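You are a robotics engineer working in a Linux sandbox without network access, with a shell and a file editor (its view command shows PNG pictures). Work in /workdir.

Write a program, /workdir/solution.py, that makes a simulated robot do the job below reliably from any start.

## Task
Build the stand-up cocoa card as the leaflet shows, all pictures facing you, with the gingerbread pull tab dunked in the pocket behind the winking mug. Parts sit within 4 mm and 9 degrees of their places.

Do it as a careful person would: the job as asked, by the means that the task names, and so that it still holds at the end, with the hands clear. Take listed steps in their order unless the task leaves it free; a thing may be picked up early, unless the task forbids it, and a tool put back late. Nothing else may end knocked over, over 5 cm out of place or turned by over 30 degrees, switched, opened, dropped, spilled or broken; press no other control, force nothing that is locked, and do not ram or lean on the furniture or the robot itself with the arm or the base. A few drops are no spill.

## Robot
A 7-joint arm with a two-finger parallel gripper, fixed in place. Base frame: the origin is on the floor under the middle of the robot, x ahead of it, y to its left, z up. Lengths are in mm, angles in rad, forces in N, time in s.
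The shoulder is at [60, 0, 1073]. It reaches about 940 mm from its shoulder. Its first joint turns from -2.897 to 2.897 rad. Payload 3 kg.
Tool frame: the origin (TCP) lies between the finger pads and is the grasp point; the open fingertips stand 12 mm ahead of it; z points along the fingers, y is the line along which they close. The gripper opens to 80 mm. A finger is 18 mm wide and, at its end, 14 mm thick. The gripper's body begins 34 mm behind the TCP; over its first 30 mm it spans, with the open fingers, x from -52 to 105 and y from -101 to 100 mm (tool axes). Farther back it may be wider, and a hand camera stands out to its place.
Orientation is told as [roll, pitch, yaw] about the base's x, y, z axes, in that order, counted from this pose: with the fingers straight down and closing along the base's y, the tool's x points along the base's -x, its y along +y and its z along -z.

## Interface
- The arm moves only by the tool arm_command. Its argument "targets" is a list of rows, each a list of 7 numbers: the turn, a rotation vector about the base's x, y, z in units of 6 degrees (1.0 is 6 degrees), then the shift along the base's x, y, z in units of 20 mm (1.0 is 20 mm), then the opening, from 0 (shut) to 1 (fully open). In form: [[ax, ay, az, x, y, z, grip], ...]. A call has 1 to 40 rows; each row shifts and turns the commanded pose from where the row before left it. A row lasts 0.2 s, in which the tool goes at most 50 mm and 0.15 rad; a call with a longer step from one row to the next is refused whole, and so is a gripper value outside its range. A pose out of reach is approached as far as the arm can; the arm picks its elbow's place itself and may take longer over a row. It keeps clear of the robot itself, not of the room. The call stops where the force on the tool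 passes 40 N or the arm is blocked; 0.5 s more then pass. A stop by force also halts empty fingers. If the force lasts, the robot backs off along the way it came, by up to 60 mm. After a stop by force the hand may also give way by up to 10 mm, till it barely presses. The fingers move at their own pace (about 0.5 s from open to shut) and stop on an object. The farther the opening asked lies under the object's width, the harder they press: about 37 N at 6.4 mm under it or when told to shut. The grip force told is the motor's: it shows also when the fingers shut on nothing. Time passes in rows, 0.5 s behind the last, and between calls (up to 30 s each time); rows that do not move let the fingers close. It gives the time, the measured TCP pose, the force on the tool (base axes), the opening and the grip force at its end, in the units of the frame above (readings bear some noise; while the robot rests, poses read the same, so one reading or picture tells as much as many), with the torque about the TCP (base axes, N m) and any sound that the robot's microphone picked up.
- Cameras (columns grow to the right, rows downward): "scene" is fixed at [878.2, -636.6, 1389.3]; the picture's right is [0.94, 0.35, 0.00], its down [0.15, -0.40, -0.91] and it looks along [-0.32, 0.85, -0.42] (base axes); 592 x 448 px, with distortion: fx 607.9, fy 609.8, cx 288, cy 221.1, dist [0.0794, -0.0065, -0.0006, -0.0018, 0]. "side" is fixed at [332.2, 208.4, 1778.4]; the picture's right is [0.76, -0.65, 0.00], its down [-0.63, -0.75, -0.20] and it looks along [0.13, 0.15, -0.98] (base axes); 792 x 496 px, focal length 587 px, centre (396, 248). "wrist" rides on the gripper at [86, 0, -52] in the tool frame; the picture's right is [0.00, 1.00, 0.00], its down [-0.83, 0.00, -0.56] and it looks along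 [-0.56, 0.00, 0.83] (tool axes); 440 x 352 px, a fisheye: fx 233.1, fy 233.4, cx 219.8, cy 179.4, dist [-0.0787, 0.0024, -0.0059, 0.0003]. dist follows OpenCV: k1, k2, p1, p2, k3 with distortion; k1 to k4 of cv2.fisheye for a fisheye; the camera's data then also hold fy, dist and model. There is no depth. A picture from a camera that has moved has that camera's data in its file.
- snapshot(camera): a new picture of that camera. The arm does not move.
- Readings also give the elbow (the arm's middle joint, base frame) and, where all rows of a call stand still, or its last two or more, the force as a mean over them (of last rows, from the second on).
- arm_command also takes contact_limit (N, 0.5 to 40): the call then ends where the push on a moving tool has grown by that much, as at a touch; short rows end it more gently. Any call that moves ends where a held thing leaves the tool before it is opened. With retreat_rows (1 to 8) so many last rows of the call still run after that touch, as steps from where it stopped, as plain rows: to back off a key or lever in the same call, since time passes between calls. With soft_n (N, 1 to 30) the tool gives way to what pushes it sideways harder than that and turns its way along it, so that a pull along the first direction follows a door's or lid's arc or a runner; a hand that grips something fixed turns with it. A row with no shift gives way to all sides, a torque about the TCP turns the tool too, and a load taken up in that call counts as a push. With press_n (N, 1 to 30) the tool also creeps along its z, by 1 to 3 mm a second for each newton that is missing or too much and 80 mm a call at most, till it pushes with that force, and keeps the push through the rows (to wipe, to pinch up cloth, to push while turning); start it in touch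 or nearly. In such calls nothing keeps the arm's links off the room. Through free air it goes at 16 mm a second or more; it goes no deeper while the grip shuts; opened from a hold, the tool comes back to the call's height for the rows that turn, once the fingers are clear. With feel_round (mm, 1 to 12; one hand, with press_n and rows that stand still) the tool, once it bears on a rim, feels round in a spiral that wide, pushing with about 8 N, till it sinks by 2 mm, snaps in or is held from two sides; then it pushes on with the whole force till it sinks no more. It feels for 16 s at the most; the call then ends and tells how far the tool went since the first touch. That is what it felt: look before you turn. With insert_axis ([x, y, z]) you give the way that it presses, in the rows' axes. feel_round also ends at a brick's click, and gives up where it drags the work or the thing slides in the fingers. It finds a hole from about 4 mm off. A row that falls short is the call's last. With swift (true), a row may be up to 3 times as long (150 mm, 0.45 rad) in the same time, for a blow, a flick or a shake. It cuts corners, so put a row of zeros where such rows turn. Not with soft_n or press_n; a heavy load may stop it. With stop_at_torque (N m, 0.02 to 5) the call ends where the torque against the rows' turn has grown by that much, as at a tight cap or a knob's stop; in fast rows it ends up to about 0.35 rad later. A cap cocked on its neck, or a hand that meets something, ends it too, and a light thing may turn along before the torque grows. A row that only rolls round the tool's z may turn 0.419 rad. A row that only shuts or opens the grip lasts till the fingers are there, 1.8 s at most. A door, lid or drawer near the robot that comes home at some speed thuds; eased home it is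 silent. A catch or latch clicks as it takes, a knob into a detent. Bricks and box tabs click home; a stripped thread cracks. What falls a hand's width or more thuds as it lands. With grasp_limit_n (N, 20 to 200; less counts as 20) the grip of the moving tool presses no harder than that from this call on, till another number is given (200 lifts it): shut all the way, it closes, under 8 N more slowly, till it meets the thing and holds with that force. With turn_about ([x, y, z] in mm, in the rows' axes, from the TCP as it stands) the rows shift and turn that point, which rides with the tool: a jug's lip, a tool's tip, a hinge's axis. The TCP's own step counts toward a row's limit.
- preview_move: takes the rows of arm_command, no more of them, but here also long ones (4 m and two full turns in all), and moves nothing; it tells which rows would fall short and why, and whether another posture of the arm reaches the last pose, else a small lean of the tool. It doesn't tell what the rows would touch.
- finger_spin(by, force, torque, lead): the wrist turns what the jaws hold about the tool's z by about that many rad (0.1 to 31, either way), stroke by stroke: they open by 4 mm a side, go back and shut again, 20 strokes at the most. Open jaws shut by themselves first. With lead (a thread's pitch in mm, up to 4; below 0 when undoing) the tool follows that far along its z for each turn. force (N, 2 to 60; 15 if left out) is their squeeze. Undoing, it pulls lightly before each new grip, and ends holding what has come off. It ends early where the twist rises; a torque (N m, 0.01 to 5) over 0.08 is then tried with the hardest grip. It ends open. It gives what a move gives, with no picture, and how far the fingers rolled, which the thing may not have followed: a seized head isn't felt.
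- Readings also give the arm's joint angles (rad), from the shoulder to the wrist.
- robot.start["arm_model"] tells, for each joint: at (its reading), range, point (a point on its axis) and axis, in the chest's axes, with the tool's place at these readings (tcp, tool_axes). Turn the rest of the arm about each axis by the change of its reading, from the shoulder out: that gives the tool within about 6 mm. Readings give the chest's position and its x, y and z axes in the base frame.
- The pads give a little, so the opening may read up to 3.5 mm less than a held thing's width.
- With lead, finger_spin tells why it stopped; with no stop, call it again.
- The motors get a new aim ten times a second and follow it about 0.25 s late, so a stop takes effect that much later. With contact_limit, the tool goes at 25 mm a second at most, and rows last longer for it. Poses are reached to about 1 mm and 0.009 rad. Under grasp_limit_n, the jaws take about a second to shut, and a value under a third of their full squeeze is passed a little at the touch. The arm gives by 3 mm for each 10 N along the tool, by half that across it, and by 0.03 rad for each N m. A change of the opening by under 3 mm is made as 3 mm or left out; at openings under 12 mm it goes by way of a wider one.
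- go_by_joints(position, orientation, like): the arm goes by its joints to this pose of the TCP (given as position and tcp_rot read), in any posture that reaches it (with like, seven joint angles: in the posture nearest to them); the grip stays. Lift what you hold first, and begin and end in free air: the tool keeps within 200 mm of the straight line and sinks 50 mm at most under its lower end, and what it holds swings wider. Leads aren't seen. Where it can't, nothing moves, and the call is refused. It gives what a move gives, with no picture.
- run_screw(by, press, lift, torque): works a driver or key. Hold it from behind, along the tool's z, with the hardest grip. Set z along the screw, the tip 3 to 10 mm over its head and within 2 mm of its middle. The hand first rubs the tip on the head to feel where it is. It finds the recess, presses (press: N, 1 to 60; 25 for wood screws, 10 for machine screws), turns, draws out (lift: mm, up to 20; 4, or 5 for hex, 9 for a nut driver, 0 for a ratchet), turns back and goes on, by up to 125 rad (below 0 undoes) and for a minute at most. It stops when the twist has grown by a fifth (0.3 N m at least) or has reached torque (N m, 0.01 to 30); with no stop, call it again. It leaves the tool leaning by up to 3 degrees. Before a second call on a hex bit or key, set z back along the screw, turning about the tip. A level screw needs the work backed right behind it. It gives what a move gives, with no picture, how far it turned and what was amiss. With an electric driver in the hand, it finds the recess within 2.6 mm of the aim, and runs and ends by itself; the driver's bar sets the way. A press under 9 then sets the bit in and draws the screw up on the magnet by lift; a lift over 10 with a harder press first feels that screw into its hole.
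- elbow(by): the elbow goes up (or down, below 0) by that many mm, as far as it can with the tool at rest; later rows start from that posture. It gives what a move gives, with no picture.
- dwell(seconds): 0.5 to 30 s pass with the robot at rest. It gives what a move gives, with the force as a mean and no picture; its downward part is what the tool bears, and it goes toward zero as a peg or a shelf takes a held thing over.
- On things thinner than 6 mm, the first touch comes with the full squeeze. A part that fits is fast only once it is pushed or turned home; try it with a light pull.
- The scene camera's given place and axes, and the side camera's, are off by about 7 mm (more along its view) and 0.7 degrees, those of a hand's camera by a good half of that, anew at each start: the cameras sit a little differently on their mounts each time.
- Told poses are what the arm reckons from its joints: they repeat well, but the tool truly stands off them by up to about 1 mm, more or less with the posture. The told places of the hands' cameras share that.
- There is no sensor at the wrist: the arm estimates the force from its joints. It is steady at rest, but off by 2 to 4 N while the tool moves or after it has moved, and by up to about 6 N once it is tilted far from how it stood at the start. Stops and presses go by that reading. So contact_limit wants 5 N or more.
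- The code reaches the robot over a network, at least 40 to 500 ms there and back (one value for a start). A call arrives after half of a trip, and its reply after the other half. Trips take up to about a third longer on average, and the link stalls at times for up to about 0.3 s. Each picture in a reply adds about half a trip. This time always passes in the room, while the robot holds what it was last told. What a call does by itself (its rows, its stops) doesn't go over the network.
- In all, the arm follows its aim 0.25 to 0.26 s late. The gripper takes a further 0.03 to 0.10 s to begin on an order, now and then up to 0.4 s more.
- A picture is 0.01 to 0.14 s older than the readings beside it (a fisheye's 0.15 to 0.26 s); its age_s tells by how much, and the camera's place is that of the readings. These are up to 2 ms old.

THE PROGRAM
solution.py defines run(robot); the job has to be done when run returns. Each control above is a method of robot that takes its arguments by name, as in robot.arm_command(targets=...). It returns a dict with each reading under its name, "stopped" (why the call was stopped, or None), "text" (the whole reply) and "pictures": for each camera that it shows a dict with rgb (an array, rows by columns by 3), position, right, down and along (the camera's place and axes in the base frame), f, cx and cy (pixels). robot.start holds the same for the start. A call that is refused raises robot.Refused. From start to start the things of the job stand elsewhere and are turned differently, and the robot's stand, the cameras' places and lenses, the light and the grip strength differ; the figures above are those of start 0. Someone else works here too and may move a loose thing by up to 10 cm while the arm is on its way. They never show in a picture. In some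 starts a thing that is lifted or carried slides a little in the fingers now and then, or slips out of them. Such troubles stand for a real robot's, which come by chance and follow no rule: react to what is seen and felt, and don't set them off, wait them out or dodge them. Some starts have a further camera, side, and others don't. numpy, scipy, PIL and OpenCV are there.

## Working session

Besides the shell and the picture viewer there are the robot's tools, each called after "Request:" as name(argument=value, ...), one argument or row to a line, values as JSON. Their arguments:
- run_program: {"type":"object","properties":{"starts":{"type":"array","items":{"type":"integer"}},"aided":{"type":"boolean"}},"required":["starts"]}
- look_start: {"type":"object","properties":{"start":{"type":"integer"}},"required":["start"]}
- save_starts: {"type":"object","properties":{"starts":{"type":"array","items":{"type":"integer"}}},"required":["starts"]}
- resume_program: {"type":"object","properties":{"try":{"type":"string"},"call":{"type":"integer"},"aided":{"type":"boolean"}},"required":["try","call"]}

Start 0 reads:
t: 0.0
position: [132.2, 385.4, 1011.0]
tcp_rot: [0.0, 0.0, 0.0]
contact_force: [0.0, 0.0, 0.0]
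wrist_torque: [0.0, 0.0, 0.0]
width: 80.0
finger_force: 0.0
joint angles: [1.358, -0.398, 0.028, 2.649, 0.014, 0.888, 1.375]
elbow: [48.0, -45.2, 1396.0]
chest position: [0.1, 0.1, 1072.8]
chest axes: [[1.0, 0.0, 0.0], [0.0, 1.0, 0.0], [0.0, 0.0, 1.0]]
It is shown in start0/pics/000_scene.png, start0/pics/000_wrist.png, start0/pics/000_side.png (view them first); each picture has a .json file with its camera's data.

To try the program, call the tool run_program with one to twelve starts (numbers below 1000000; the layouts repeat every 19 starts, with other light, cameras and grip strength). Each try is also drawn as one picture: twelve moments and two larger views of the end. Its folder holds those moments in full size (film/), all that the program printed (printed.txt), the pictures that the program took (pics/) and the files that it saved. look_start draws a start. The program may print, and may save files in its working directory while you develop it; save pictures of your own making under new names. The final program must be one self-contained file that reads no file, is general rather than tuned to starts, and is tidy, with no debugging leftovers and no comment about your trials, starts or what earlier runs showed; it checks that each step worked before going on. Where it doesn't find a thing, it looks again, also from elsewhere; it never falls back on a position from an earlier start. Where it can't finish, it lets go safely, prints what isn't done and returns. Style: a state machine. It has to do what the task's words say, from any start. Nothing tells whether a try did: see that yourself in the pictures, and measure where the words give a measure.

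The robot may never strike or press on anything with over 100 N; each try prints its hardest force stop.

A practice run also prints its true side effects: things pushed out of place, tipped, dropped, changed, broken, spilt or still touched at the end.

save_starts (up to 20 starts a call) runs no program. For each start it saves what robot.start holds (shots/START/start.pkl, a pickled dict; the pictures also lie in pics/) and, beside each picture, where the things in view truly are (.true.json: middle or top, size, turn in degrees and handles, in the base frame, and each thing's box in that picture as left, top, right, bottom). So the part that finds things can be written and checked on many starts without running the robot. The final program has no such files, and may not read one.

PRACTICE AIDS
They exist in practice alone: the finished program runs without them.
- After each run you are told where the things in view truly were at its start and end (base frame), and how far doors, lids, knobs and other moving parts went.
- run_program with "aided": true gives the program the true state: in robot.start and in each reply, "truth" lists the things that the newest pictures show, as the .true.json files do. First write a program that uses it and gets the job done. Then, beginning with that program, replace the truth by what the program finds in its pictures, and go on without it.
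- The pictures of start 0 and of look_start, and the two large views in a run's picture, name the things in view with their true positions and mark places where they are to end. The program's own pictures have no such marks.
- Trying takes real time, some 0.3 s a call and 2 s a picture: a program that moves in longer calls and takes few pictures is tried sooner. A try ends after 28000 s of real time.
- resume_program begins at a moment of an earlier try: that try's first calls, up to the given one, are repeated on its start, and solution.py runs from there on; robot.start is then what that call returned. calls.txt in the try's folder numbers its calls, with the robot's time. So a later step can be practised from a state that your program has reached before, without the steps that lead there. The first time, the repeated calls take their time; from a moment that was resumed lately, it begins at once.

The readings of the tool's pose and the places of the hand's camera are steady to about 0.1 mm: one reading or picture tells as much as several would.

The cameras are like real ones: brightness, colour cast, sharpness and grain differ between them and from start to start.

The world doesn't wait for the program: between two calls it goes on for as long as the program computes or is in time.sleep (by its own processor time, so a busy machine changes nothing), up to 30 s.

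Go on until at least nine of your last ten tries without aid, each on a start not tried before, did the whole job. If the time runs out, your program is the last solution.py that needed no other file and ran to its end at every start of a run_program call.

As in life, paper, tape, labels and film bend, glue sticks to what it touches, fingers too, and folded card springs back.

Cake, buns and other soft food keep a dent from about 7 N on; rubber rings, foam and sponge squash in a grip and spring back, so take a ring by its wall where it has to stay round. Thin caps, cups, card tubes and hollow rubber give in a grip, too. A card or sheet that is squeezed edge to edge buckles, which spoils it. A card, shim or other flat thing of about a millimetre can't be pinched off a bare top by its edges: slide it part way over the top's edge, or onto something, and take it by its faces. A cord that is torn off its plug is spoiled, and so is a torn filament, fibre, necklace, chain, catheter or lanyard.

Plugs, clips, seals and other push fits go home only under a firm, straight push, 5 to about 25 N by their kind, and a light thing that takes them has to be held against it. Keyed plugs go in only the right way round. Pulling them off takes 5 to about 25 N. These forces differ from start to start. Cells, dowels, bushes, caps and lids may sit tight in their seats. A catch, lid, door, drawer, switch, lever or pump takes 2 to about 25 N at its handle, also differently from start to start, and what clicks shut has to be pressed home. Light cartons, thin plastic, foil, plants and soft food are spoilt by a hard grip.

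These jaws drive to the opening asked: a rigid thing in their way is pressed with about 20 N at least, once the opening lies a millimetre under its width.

```bash
cd /workdir; ls -laR . | head -50; cat start0/pics/*.json; nproc; free -g; python3 -c "import cv2, scipy, numpy; print(cv2.__version__, scipy.__version__, numpy.__version__)"; pip list 2>/dev/null
```

```text
.:
total 16
drwxr-xr-x  4 agent agent 4096 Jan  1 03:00 .
drwxr-xr-x 22 root  root  4096 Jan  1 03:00 ..
drwxr-xr-x  2 agent agent 4096 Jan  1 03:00 pics
drwxr-xr-x  3 agent agent 4096 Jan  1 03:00 start0

./pics:
total 8
drwxr-xr-x 2 agent agent 4096 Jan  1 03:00 .
drwxr-xr-x 4 agent agent 4096 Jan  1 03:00 ..

./start0:
total 12
drwxr-xr-x 3 agent agent 4096 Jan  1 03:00 .
drwxr-xr-x 4 agent agent 4096 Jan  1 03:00 ..
drwxr-xr-x 2 agent agent 4096 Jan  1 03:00 pics

./start0/pics:
total 1268
drwxr-xr-x 2 agent agent   4096 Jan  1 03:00 .
drwxr-xr-x 3 agent agent   4096 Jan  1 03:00 ..
-rw-r--r-- 1 agent agent    276 Jan  1  1970 000_scene.json
-rw-r--r-- 1 agent agent 392893 Jan  1  1970 000_scene.png
-rw-r--r-- 1 agent agent    196 Jan  1  1970 000_side.json
-rw-r--r-- 1 agent agent 652878 Jan  1  1970 000_side.png
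-rw-r--r-- 1 agent agent    266 Jan  1  1970 000_wrist.json
-rw-r--r-- 1 agent agent 226653 Jan  1  1970 000_wrist.png
{"position": [878.2, -636.6, 1389.3], "right": [0.9366, 0.3503, 0.0], "down": [0.1484, -0.3967, -0.9059], "along": [-0.3174, 0.8485, -0.4235], "f": 607.9, "cx": 288.0, "cy": 221.1, "fy": 609.8, "dist": [0.0794, -0.0065, -0.0006, -0.0018, 0], "model": "radial", "age_s": 0.032}{"position": [332.2, 208.4, 1778.4], "right": [0.7634, -0.6459, 0.0], "down": [-0.6331, -0.7483, -0.1979], "along": [0.1278, 0.1511, -0.9802], "f": 587.3, "cx": 396.0, "cy": 248.0, "age_s": 0.035}{"position": [45.4, 385.7, 1063.3], "right": [-0.0005, 1.0, 0.0008], "down": [0.8268, -0.0, 0.5625], "along": [0.5625, 0.001, -0.8268], "f": 233.1, "cx": 219.8, "cy": 179.4, "fy": 233.4, "dist": [-0.0787, 0.0024, -0.0059, 0.0003], "model": "fisheye", "age_s": 0.174}2
               total        used        free      shared  buff/cache   available
Mem:               3           0           3           0           0           3
Swap:              0           0           0
4.12.0 1.16.1 2.3.5
```

View /workdir/start0/pics/000_scene.png

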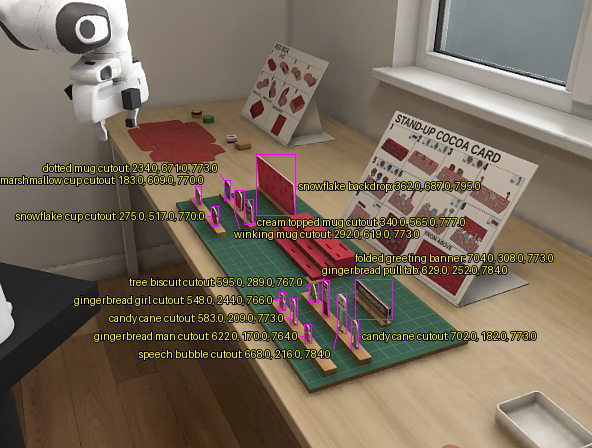

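View /workdir/start0/pics/000_wrist.png

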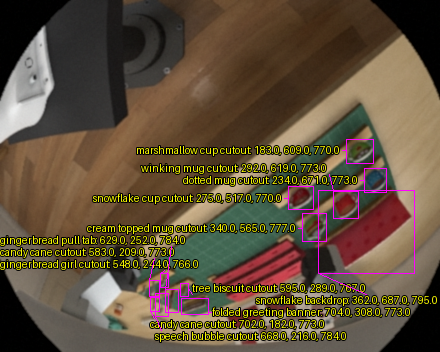

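View /workdir/start0/pics/000_side.png

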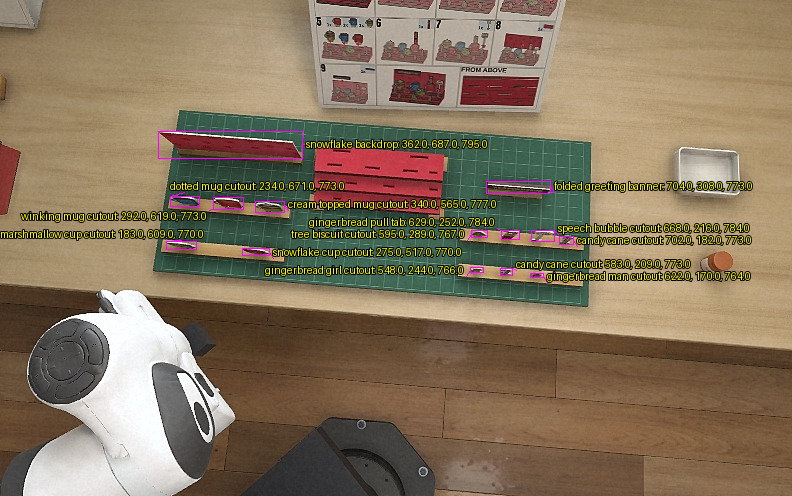

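Request:
save_starts(
  starts=[0,1,2,3,4,5,6,7,8,9,10,11,12,13,14,15,16,17,18],
)

```text
shots/0: start.pkl, pics/000_scene.true.json, pics/000_wrist.true.json, pics/000_side.true.json
shots/1: start.pkl, pics/000_scene.true.json, pics/000_wrist.true.json, pics/000_side.true.json
shots/2: start.pkl, pics/000_scene.true.json, pics/000_wrist.true.json, pics/000_side.true.json
shots/3: start.pkl, pics/000_scene.true.json, pics/000_wrist.true.json, pics/000_side.true.json
shots/4: start.pkl, pics/000_scene.true.json, pics/000_wrist.true.json, pics/000_side.true.json
shots/5: start.pkl, pics/000_scene.true.json, pics/000_wrist.true.json, pics/000_side.true.json
shots/6: start.pkl, pics/000_scene.true.json, pics/000_wrist.true.json, pics/000_side.true.json
shots/7: start.pkl, pics/000_scene.true.json, pics/000_wrist.true.json, pics/000_side.true.json
shots/8: start.pkl, pics/000_scene.true.json, pics/000_wrist.true.json, pics/000_side.true.json
shots/9: start.pkl, pics/000_scene.true.json, pics/000_wrist.true.json, pics/000_side.true.json
shots/10: start.pkl, pics/000_scene.true.json, pics/000_wrist.true.json, pics/000_side.true.json
shots/11: start.pkl, pics/000_scene.true.json, pics/000_wrist.true.json, pics/000_side.true.json
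shots/12: start.pkl, pics/000_scene.true.json, pics/000_wrist.true.json, pics/000_side.true.json
shots/13: start.pkl, pics/000_scene.true.json, pics/000_wrist.true.json, pics/000_side.true.json
shots/14: start.pkl, pics/000_scene.true.json, pics/000_wrist.true.json, pics/000_side.true.json
shots/15: start.pkl, pics/000_scene.true.json, pics/000_wrist.true.json, pics/000_side.true.json
shots/16: start.pkl, pics/000_scene.true.json, pics/000_wrist.true.json, pics/000_side.true.json
shots/17: start.pkl, pics/000_scene.true.json, pics/000_wrist.true.json, pics/000_side.true.json
shots/18: start.pkl, pics/000_scene.true.json, pics/000_wrist.true.json, pics/000_side.true.json
```

```bash
cd /workdir; ls -R shots | head -40
```

```text
shots:
0
1
10
11
12
13
14
15
16
17
18
2
3
4
5
6
7
8
9

shots/0:
pics
start.pkl

shots/0/pics:
000_scene.json
000_scene.png
000_scene.true.json
000_side.json
000_side.png
000_side.true.json
000_wrist.json
000_wrist.png
000_wrist.true.json

shots/1:
pics
start.pkl
```

```bash
cd /workdir; python3 -c "
import json,pickle
for c in ['scene','side','wrist']:
    d=json.load(open(f'shots/0/pics/000_{c}.true.json'))
    print(c, type(d))
    if isinstance(d,dict):
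        for k,v in d.items():
            if isinstance(v,list):
                for x in v: print('  ',x)
            else: print(k,v)
    else:
        for x in d: print('  ',x)
s=pickle.load(open('shots/0/start.pkl','rb'))
for k,v in s.items():
    if k!='pictures': print(k,v)
for k,v in s['pictures'].items(): print(k,{a:b for a,b in v.items() if a!='rgb'})
"
```

```text
scene <class 'dict'>
time_s 0.0
   {'name': 'gingerbread man cutout', 'centre': [622.0, 170.0, 764.0], 'size': [21.0, 2.0, 39.0], 'yaw': -45.0, 'tilt': 0, 'foot_top_z': [744.0, 784.0], 'box': [304, 324, 311, 343]}
   {'name': 'tree biscuit cutout', 'centre': [595.0, 289.0, 767.0], 'size': [28.0, 2.0, 44.0], 'yaw': -45.0, 'tilt': 0, 'foot_top_z': [744.0, 789.0], 'box': [309, 283, 318, 302]}
   {'name': 'gingerbread girl cutout', 'centre': [548.0, 244.0, 766.0], 'size': [22.0, 2.0, 42.0], 'yaw': -45.0, 'tilt': 0, 'foot_top_z': [744.0, 787.0], 'box': [279, 292, 285, 310]}
   {'name': 'candy cane cutout', 'centre': [702.0, 182.0, 773.0], 'size': [23.0, 2.0, 58.0], 'yaw': -45.0, 'tilt': 0, 'foot_top_z': [744.0, 802.0], 'box': [351, 319, 358, 349]}
   {'name': 'snowflake cup cutout', 'centre': [275.0, 517.0, 770.0], 'size': [43.0, 2.0, 50.0], 'yaw': -45.0, 'tilt': 0, 'foot_top_z': [744.0, 795.0], 'box': [211, 206, 218, 226]}
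   {'name': 'marshmallow cup cutout', 'centre': [183.0, 609.0, 770.0], 'size': [45.0, 2.0, 51.0], 'yaw': -45.0, 'tilt': 0, 'foot_top_z': [744.0, 795.0], 'box': [195, 186, 201, 205]}
   {'name': 'candy cane cutout', 'centre': [583.0, 209.0, 773.0], 'size': [23.0, 2.0, 58.0], 'yaw': -45.0, 'tilt': 0, 'foot_top_z': [744.0, 802.0], 'box': [290, 298, 297, 325]}
   {'name': 'cream topped mug cutout', 'centre': [340.0, 565.0, 777.0], 'size': [48.0, 2.0, 65.0], 'yaw': -45.0, 'tilt': 0, 'foot_top_z': [744.0, 810.0], 'box': [244, 199, 253, 224]}
   {'name': 'dotted mug cutout', 'centre': [234.0, 671.0, 773.0], 'size': [47.0, 2.0, 56.0], 'yaw': -45.0, 'tilt': 0, 'foot_top_z': [744.0, 801.0], 'box': [224, 180, 230, 200]}
   {'name': 'winking mug cutout', 'centre': [292.0, 619.0, 773.0], 'size': [50.0, 9.0, 58.0], 'yaw': -45.0, 'tilt': 3, 'foot_top_z': [744.0, 802.0], 'box': [234, 190, 244, 211]}
   {'name': 'speech bubble cutout', 'centre': [668.0, 216.0, 784.0], 'size': [30.0, 2.0, 80.0], 'yaw': -45.0, 'tilt': 0, 'foot_top_z': [744.0, 824.0], 'box': [337, 293, 346, 333]}
   {'name': 'gingerbread pull tab', 'centre': [629.0, 252.0, 784.0], 'size': [17.0, 2.0, 80.0], 'yaw': -45.0, 'tilt': 3, 'foot_top_z': [744.0, 824.0], 'box': [322, 280, 329, 317]}
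   {'name': 'snowflake backdrop', 'centre': [362.0, 687.0, 795.0], 'size': [229.0, 2.0, 102.0], 'yaw': -45.0, 'tilt': 4, 'foot_top_z': [745.0, 846.0], 'box': [256, 154, 295, 215]}
   {'name': 'folded greeting banner', 'centre': [704.0, 308.0, 773.0], 'size': [110.0, 7.0, 20.0], 'yaw': -45.0, 'tilt': 0, 'foot_top_z': [763.0, 783.0], 'box': [355, 279, 392, 319]}
side <class 'dict'>
time_s 0.0
   {'name': 'gingerbread man cutout', 'centre': [622.0, 170.0, 764.0], 'size': [21.0, 2.0, 39.0], 'yaw': -45.0, 'tilt': 0, 'foot_top_z': [744.0, 784.0], 'box': [530, 273, 543, 277]}
   {'name': 'tree biscuit cutout', 'centre': [595.0, 289.0, 767.0], 'size': [28.0, 2.0, 44.0], 'yaw': -45.0, 'tilt': 0, 'foot_top_z': [744.0, 789.0], 'box': [471, 230, 487, 237]}
   {'name': 'gingerbread girl cutout', 'centre': [548.0, 244.0, 766.0], 'size': [22.0, 2.0, 42.0], 'yaw': -45.0, 'tilt': 0, 'foot_top_z': [744.0, 787.0], 'box': [470, 267, 483, 272]}
   {'name': 'candy cane cutout', 'centre': [702.0, 182.0, 773.0], 'size': [23.0, 2.0, 58.0], 'yaw': -45.0, 'tilt': 0, 'foot_top_z': [744.0, 802.0], 'box': [559, 236, 573, 244]}
   {'name': 'snowflake cup cutout', 'centre': [275.0, 517.0, 770.0], 'size': [43.0, 2.0, 50.0], 'yaw': -45.0, 'tilt': 0, 'foot_top_z': [744.0, 795.0], 'box': [242, 248, 269, 255]}
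   {'name': 'marshmallow cup cutout', 'centre': [183.0, 609.0, 770.0], 'size': [45.0, 2.0, 51.0], 'yaw': -45.0, 'tilt': 0, 'foot_top_z': [744.0, 795.0], 'box': [166, 241, 196, 249]}
   {'name': 'candy cane cutout', 'centre': [583.0, 209.0, 773.0], 'size': [23.0, 2.0, 58.0], 'yaw': -45.0, 'tilt': 0, 'foot_top_z': [744.0, 802.0], 'box': [500, 268, 512, 275]}
   {'name': 'cream topped mug cutout', 'centre': [340.0, 565.0, 777.0], 'size': [48.0, 2.0, 65.0], 'yaw': -45.0, 'tilt': 0, 'foot_top_z': [744.0, 810.0], 'box': [255, 201, 284, 212]}
   {'name': 'dotted mug cutout', 'centre': [234.0, 671.0, 773.0], 'size': [47.0, 2.0, 56.0], 'yaw': -45.0, 'tilt': 0, 'foot_top_z': [744.0, 801.0], 'box': [170, 196, 199, 206]}
   {'name': 'winking mug cutout', 'centre': [292.0, 619.0, 773.0], 'size': [50.0, 9.0, 58.0], 'yaw': -45.0, 'tilt': 3, 'foot_top_z': [744.0, 802.0], 'box': [213, 197, 243, 209]}
   {'name': 'speech bubble cutout', 'centre': [668.0, 216.0, 784.0], 'size': [30.0, 2.0, 80.0], 'yaw': -45.0, 'tilt': 0, 'foot_top_z': [744.0, 824.0], 'box': [531, 230, 554, 241]}
   {'name': 'gingerbread pull tab', 'centre': [629.0, 252.0, 784.0], 'size': [17.0, 2.0, 80.0], 'yaw': -45.0, 'tilt': 3, 'foot_top_z': [744.0, 824.0], 'box': [501, 230, 519, 239]}
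   {'name': 'snowflake backdrop', 'centre': [362.0, 687.0, 795.0], 'size': [229.0, 2.0, 102.0], 'yaw': -45.0, 'tilt': 4, 'foot_top_z': [745.0, 846.0], 'box': [158, 131, 302, 158]}
   {'name': 'folded greeting banner', 'centre': [704.0, 308.0, 773.0], 'size': [110.0, 7.0, 20.0], 'yaw': -45.0, 'tilt': 0, 'foot_top_z': [763.0, 783.0], 'box': [486, 181, 550, 193]}
wrist <class 'dict'>
time_s 0.0
   {'name': 'gingerbread man cutout', 'centre': [622.0, 170.0, 764.0], 'size': [21.0, 2.0, 39.0], 'yaw': -45.0, 'tilt': 0, 'foot_top_z': [744.0, 784.0]}
   {'name': 'tree biscuit cutout', 'centre': [595.0, 289.0, 767.0], 'size': [28.0, 2.0, 44.0], 'yaw': -45.0, 'tilt': 0, 'foot_top_z': [744.0, 789.0], 'box': [180, 283, 188, 296]}
   {'name': 'gingerbread girl cutout', 'centre': [548.0, 244.0, 766.0], 'size': [22.0, 2.0, 42.0], 'yaw': -45.0, 'tilt': 0, 'foot_top_z': [744.0, 787.0], 'box': [160, 273, 168, 287]}
   {'name': 'candy cane cutout', 'centre': [702.0, 182.0, 773.0], 'size': [23.0, 2.0, 58.0], 'yaw': -45.0, 'tilt': 0, 'foot_top_z': [744.0, 802.0], 'box': [150, 297, 159, 311]}
   {'name': 'snowflake cup cutout', 'centre': [275.0, 517.0, 770.0], 'size': [43.0, 2.0, 50.0], 'yaw': -45.0, 'tilt': 0, 'foot_top_z': [744.0, 795.0], 'box': [288, 186, 313, 209]}
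   {'name': 'marshmallow cup cutout', 'centre': [183.0, 609.0, 770.0], 'size': [45.0, 2.0, 51.0], 'yaw': -45.0, 'tilt': 0, 'foot_top_z': [744.0, 795.0], 'box': [346, 139, 373, 163]}
   {'name': 'candy cane cutout', 'centre': [583.0, 209.0, 773.0], 'size': [23.0, 2.0, 58.0], 'yaw': -45.0, 'tilt': 0, 'foot_top_z': [744.0, 802.0], 'box': [149, 280, 159, 296]}
   {'name': 'cream topped mug cutout', 'centre': [340.0, 565.0, 777.0], 'size': [48.0, 2.0, 65.0], 'yaw': -45.0, 'tilt': 0, 'foot_top_z': [744.0, 810.0], 'box': [302, 213, 326, 241]}
   {'name': 'dotted mug cutout', 'centre': [234.0, 671.0, 773.0], 'size': [47.0, 2.0, 56.0], 'yaw': -45.0, 'tilt': 0, 'foot_top_z': [744.0, 801.0], 'box': [364, 168, 386, 192]}
   {'name': 'winking mug cutout', 'centre': [292.0, 619.0, 773.0], 'size': [50.0, 9.0, 58.0], 'yaw': -45.0, 'tilt': 3, 'foot_top_z': [744.0, 802.0], 'box': [333, 191, 358, 218]}
   {'name': 'speech bubble cutout', 'centre': [668.0, 216.0, 784.0], 'size': [30.0, 2.0, 80.0], 'yaw': -45.0, 'tilt': 0, 'foot_top_z': [744.0, 824.0], 'box': [155, 293, 168, 316]}
   {'name': 'gingerbread pull tab', 'centre': [629.0, 252.0, 784.0], 'size': [17.0, 2.0, 80.0], 'yaw': -45.0, 'tilt': 3, 'foot_top_z': [744.0, 824.0], 'box': [165, 289, 178, 312]}
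   {'name': 'snowflake backdrop', 'centre': [362.0, 687.0, 795.0], 'size': [229.0, 2.0, 102.0], 'yaw': -45.0, 'tilt': 4, 'foot_top_z': [745.0, 846.0], 'box': [318, 190, 414, 273]}
   {'name': 'folded greeting banner', 'centre': [704.0, 308.0, 773.0], 'size': [110.0, 7.0, 20.0], 'yaw': -45.0, 'tilt': 0, 'foot_top_z': [763.0, 783.0], 'box': [181, 298, 208, 314]}
stopped None
text t: 0.0
position: [132.2, 385.4, 1011.0]
tcp_rot: [0.0, 0.0, 0.0]
contact_force: [0.0, 0.0, 0.0]
wrist_torque: [0.0, 0.0, 0.0]
width: 80.0
finger_force: 0.0
joint angles: [1.358, -0.398, 0.028, 2.649, 0.014, 0.888, 1.375]
elbow: [48.0, -45.2, 1396.0]
chest position: [0.1, 0.1, 1072.8]
chest axes: [[1.0, 0.0, 0.0], [0.0, 1.0, 0.0], [0.0, 0.0, 1.0]]
t 0.0
position [132.2, 385.4, 1011.0]
tcp_rot [0.0, 0.0, 0.0]
contact_force [0.0, 0.0, 0.0]
wrist_torque [0.0, 0.0, 0.0]
width 80.0
finger_force 0.0
joint angles [1.358, -0.398, 0.028, 2.649, 0.014, 0.888, 1.375]
elbow [48.0, -45.2, 1396.0]
chest position [0.1, 0.1, 1072.8]
chest axes [[1.0, 0.0, 0.0], [0.0, 1.0, 0.0], [0.0, 0.0, 1.0]]
arm_model {'at': [1.35717, -0.39724, 0.02862, 2.65028, 0.01431, 0.88837, 1.37445], 'range': [[-2.86234, 2.86234], [-1.72788, 1.72788], [-2.86234, 2.86234], [0.10472, 3.03687], [-2.86234, 2.86234], [-0.57596, 3.12414], [-3.64774, 2.07694]], 'point': [[60.0, 0.0, 0.0], [60.0, 0.0, 0.0], [34.1, -119.4, 291.4], [47.9, -44.6, 323.3], [115.0, 298.9, 145.1], [115.0, 298.9, 145.1], [132.1, 385.2, 38.1]], 'axis': [[0.0, 0.0, 1.0], [-0.9773, 0.212, 0.0], [-0.082, -0.378, 0.9222], [-0.9825, 0.1861, -0.0111], [0.1513, 0.7612, -0.6307], [-0.9808, 0.195, 0.0001], [-0.0001, -0.0001, -1.0]], 'slides': [False, False, False, False, False, False, False], 'tcp': [132.1, 385.2, -61.9], 'tool_axes': [[-1.0, 0.0, 0.0001], [0.0, 1.0, -0.0001], [-0.0001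, -0.0001, -1.0]]}
scene {'position': array([ 878.2, -636.6, 1389.3]), 'right': array([0.9366, 0.3503, 0.    ]), 'down': array([ 0.1484, -0.3967, -0.9059]), 'along': array([-0.3174,  0.8485, -0.4235]), 'f': 607.9, 'cx': 288.0, 'cy': 221.1, 'fy': 609.8, 'dist': array([ 0.0794, -0.0065, -0.0006, -0.0018,  0.    ]), 'model': 'radial', 'age_s': 0.032}
wrist {'position': array([  45.4,  385.7, 1063.3]), 'right': array([-5.e-04,  1.e+00,  8.e-04]), 'down': array([ 0.8268, -0.    ,  0.5625]), 'along': array([ 0.5625,  0.001 , -0.8268]), 'f': 233.1, 'cx': 219.8, 'cy': 179.4, 'fy': 233.4, 'dist': array([-0.0787,  0.0024, -0.0059,  0.0003]), 'model': 'fisheye', 'age_s': 0.174}
side {'position': array([ 332.2,  208.4, 1778.4]), 'right': array([ 0.7634, -0.6459,  0.    ]), 'down': array([-0.6331, -0.7483, -0.1979]), 'along': array([ 0.1278,  0.1511, -0.9802]), 'f': 587.3, 'cx': 396.0, 'cy': 248.0, 'age_s': 0.035}
```

```bash
cd /workdir; mkdir -p v; python3 -c "
import cv2
im=cv2.imread('shots/0/pics/000_scene.png')
cv2.imwrite('v/a.png',cv2.resize(im[100:400,160:540],None,fx=4,fy=4,interpolation=cv2.INTER_CUBIC))
im=cv2.imread('shots/0/pics/000_side.png')
cv2.imwrite('v/b.png',cv2.resize(im[0:320,140:610],None,fx=3.3,fy=3.3,interpolation=cv2.INTER_CUBIC))
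"
```

```text
(no output)
```

View /workdir/v/a.png

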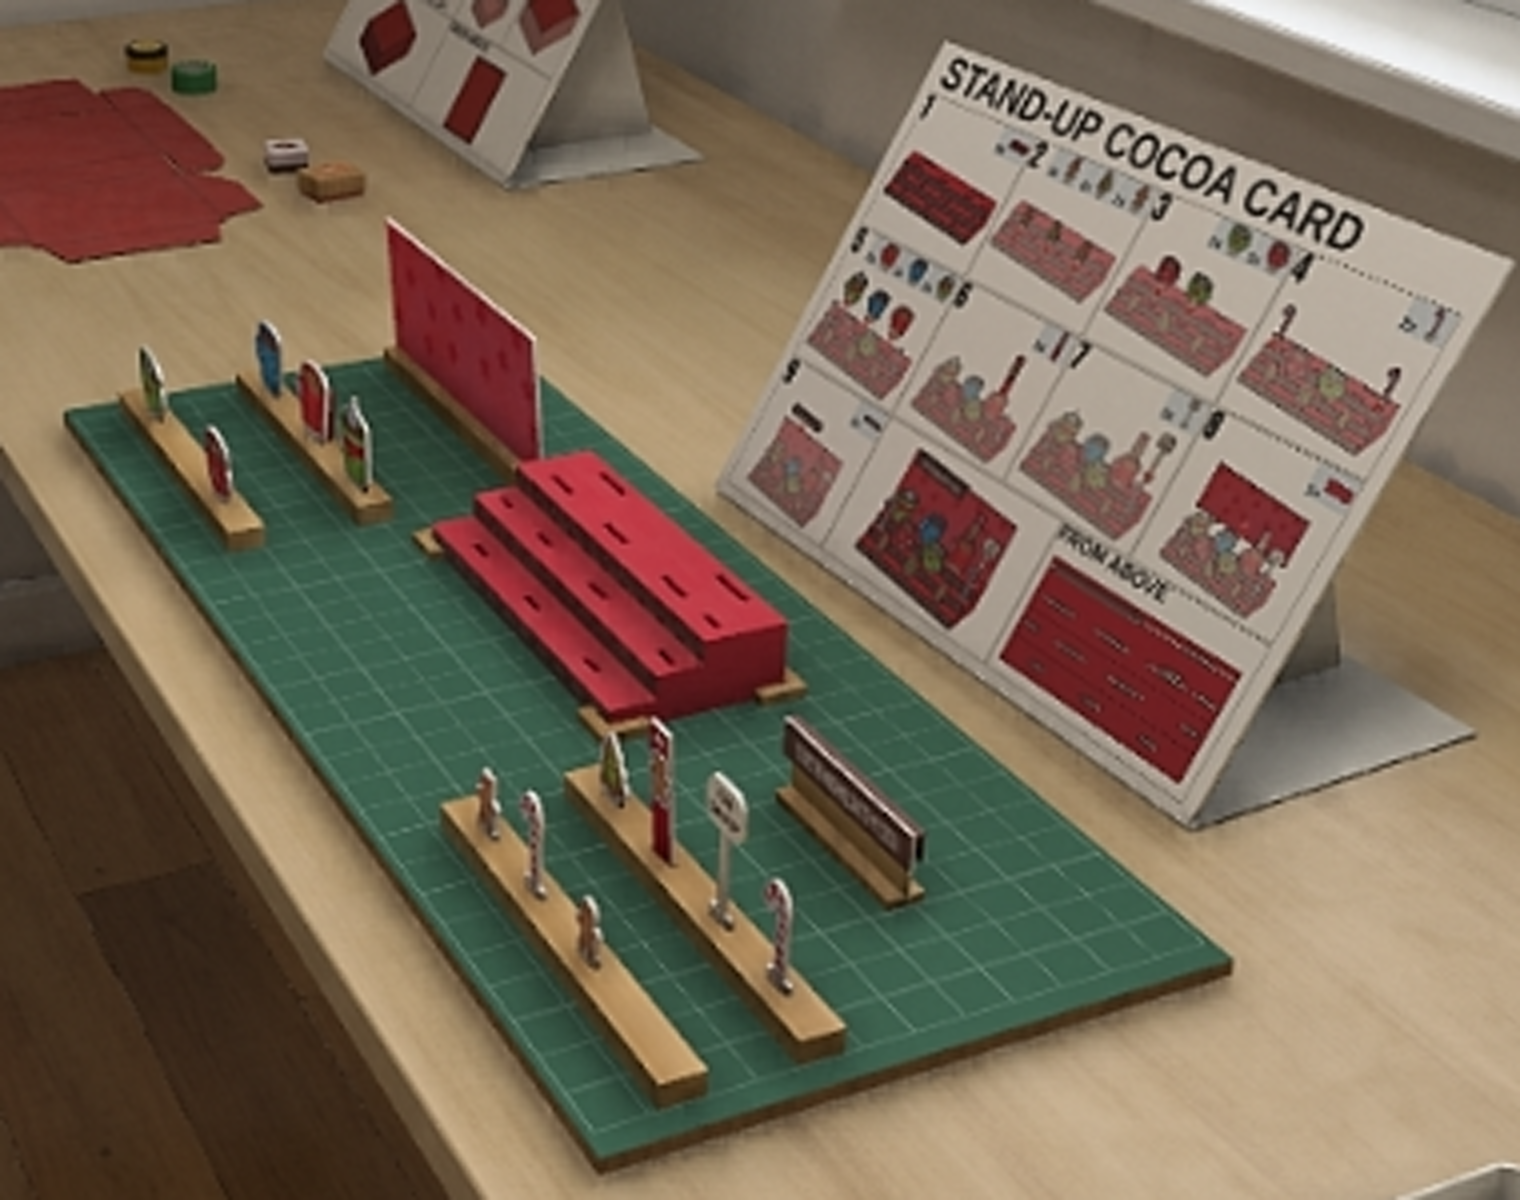

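View /workdir/v/b.png

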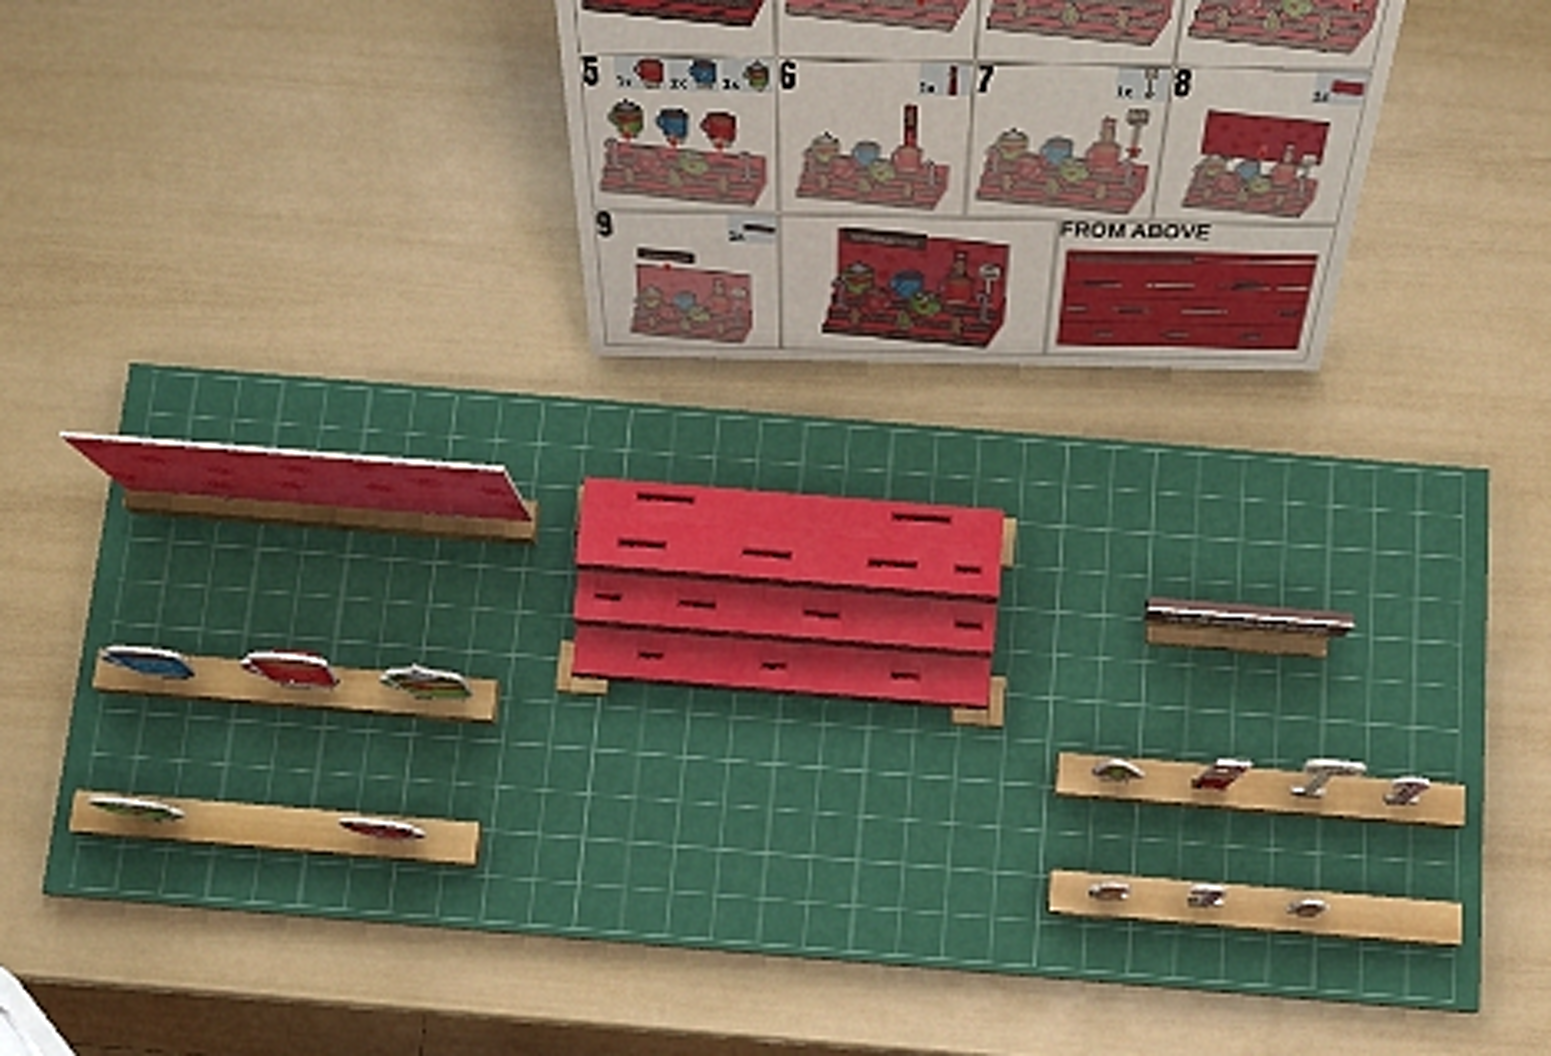

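```bash
cd /workdir; python3 -c "
import cv2, numpy as np
for name,cam in (('a','scene'),('b','side')):
  for part,(lo,hi) in enumerate(((0,9),(9,19))):
    ims=[]
    for s in range(lo,hi):
        im=cv2.imread(f'shots/{s}/pics/000_{cam}.png')
        if im is None: im=np.zeros((448,592,3),np.uint8)
        print(s,cam,im.shape)
        im=cv2.resize(im,(592,448 if cam=='scene' else 370))
        cv2.putText(im,str(s),(5,25),0,0.9,(0,255,255),2)
        ims.append(im)
    while len(ims)%3: ims.append(np.zeros_like(ims[0]))
    cv2.imwrite(f'v/{name}{part}.png',np.vstack([np.hstack(ims[i:i+3]) for i in range(0,len(ims),3)]))
"
```

```text
0 scene (448, 592, 3)
1 scene (448, 592, 3)
2 scene (448, 592, 3)
3 scene (448, 592, 3)
4 scene (448, 592, 3)
5 scene (448, 592, 3)
6 scene (448, 592, 3)
7 scene (448, 592, 3)
8 scene (448, 592, 3)
9 scene (448, 592, 3)
10 scene (448, 592, 3)
11 scene (448, 592, 3)
12 scene (448, 592, 3)
13 scene (448, 592, 3)
14 scene (448, 592, 3)
15 scene (448, 592, 3)
16 scene (448, 592, 3)
17 scene (448, 592, 3)
18 scene (448, 592, 3)
0 side (496, 792, 3)
1 side (496, 792, 3)
2 side (496, 792, 3)
3 side (496, 792, 3)
4 side (496, 792, 3)
5 side (496, 792, 3)
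6 side (496, 792, 3)
7 side (496, 792, 3)
8 side (496, 792, 3)
9 side (496, 792, 3)
10 side (496, 792, 3)
11 side (496, 792, 3)
12 side (496, 792, 3)
13 side (496, 792, 3)
14 side (496, 792, 3)
15 side (496, 792, 3)
16 side (496, 792, 3)
17 side (496, 792, 3)
18 side (496, 792, 3)
```

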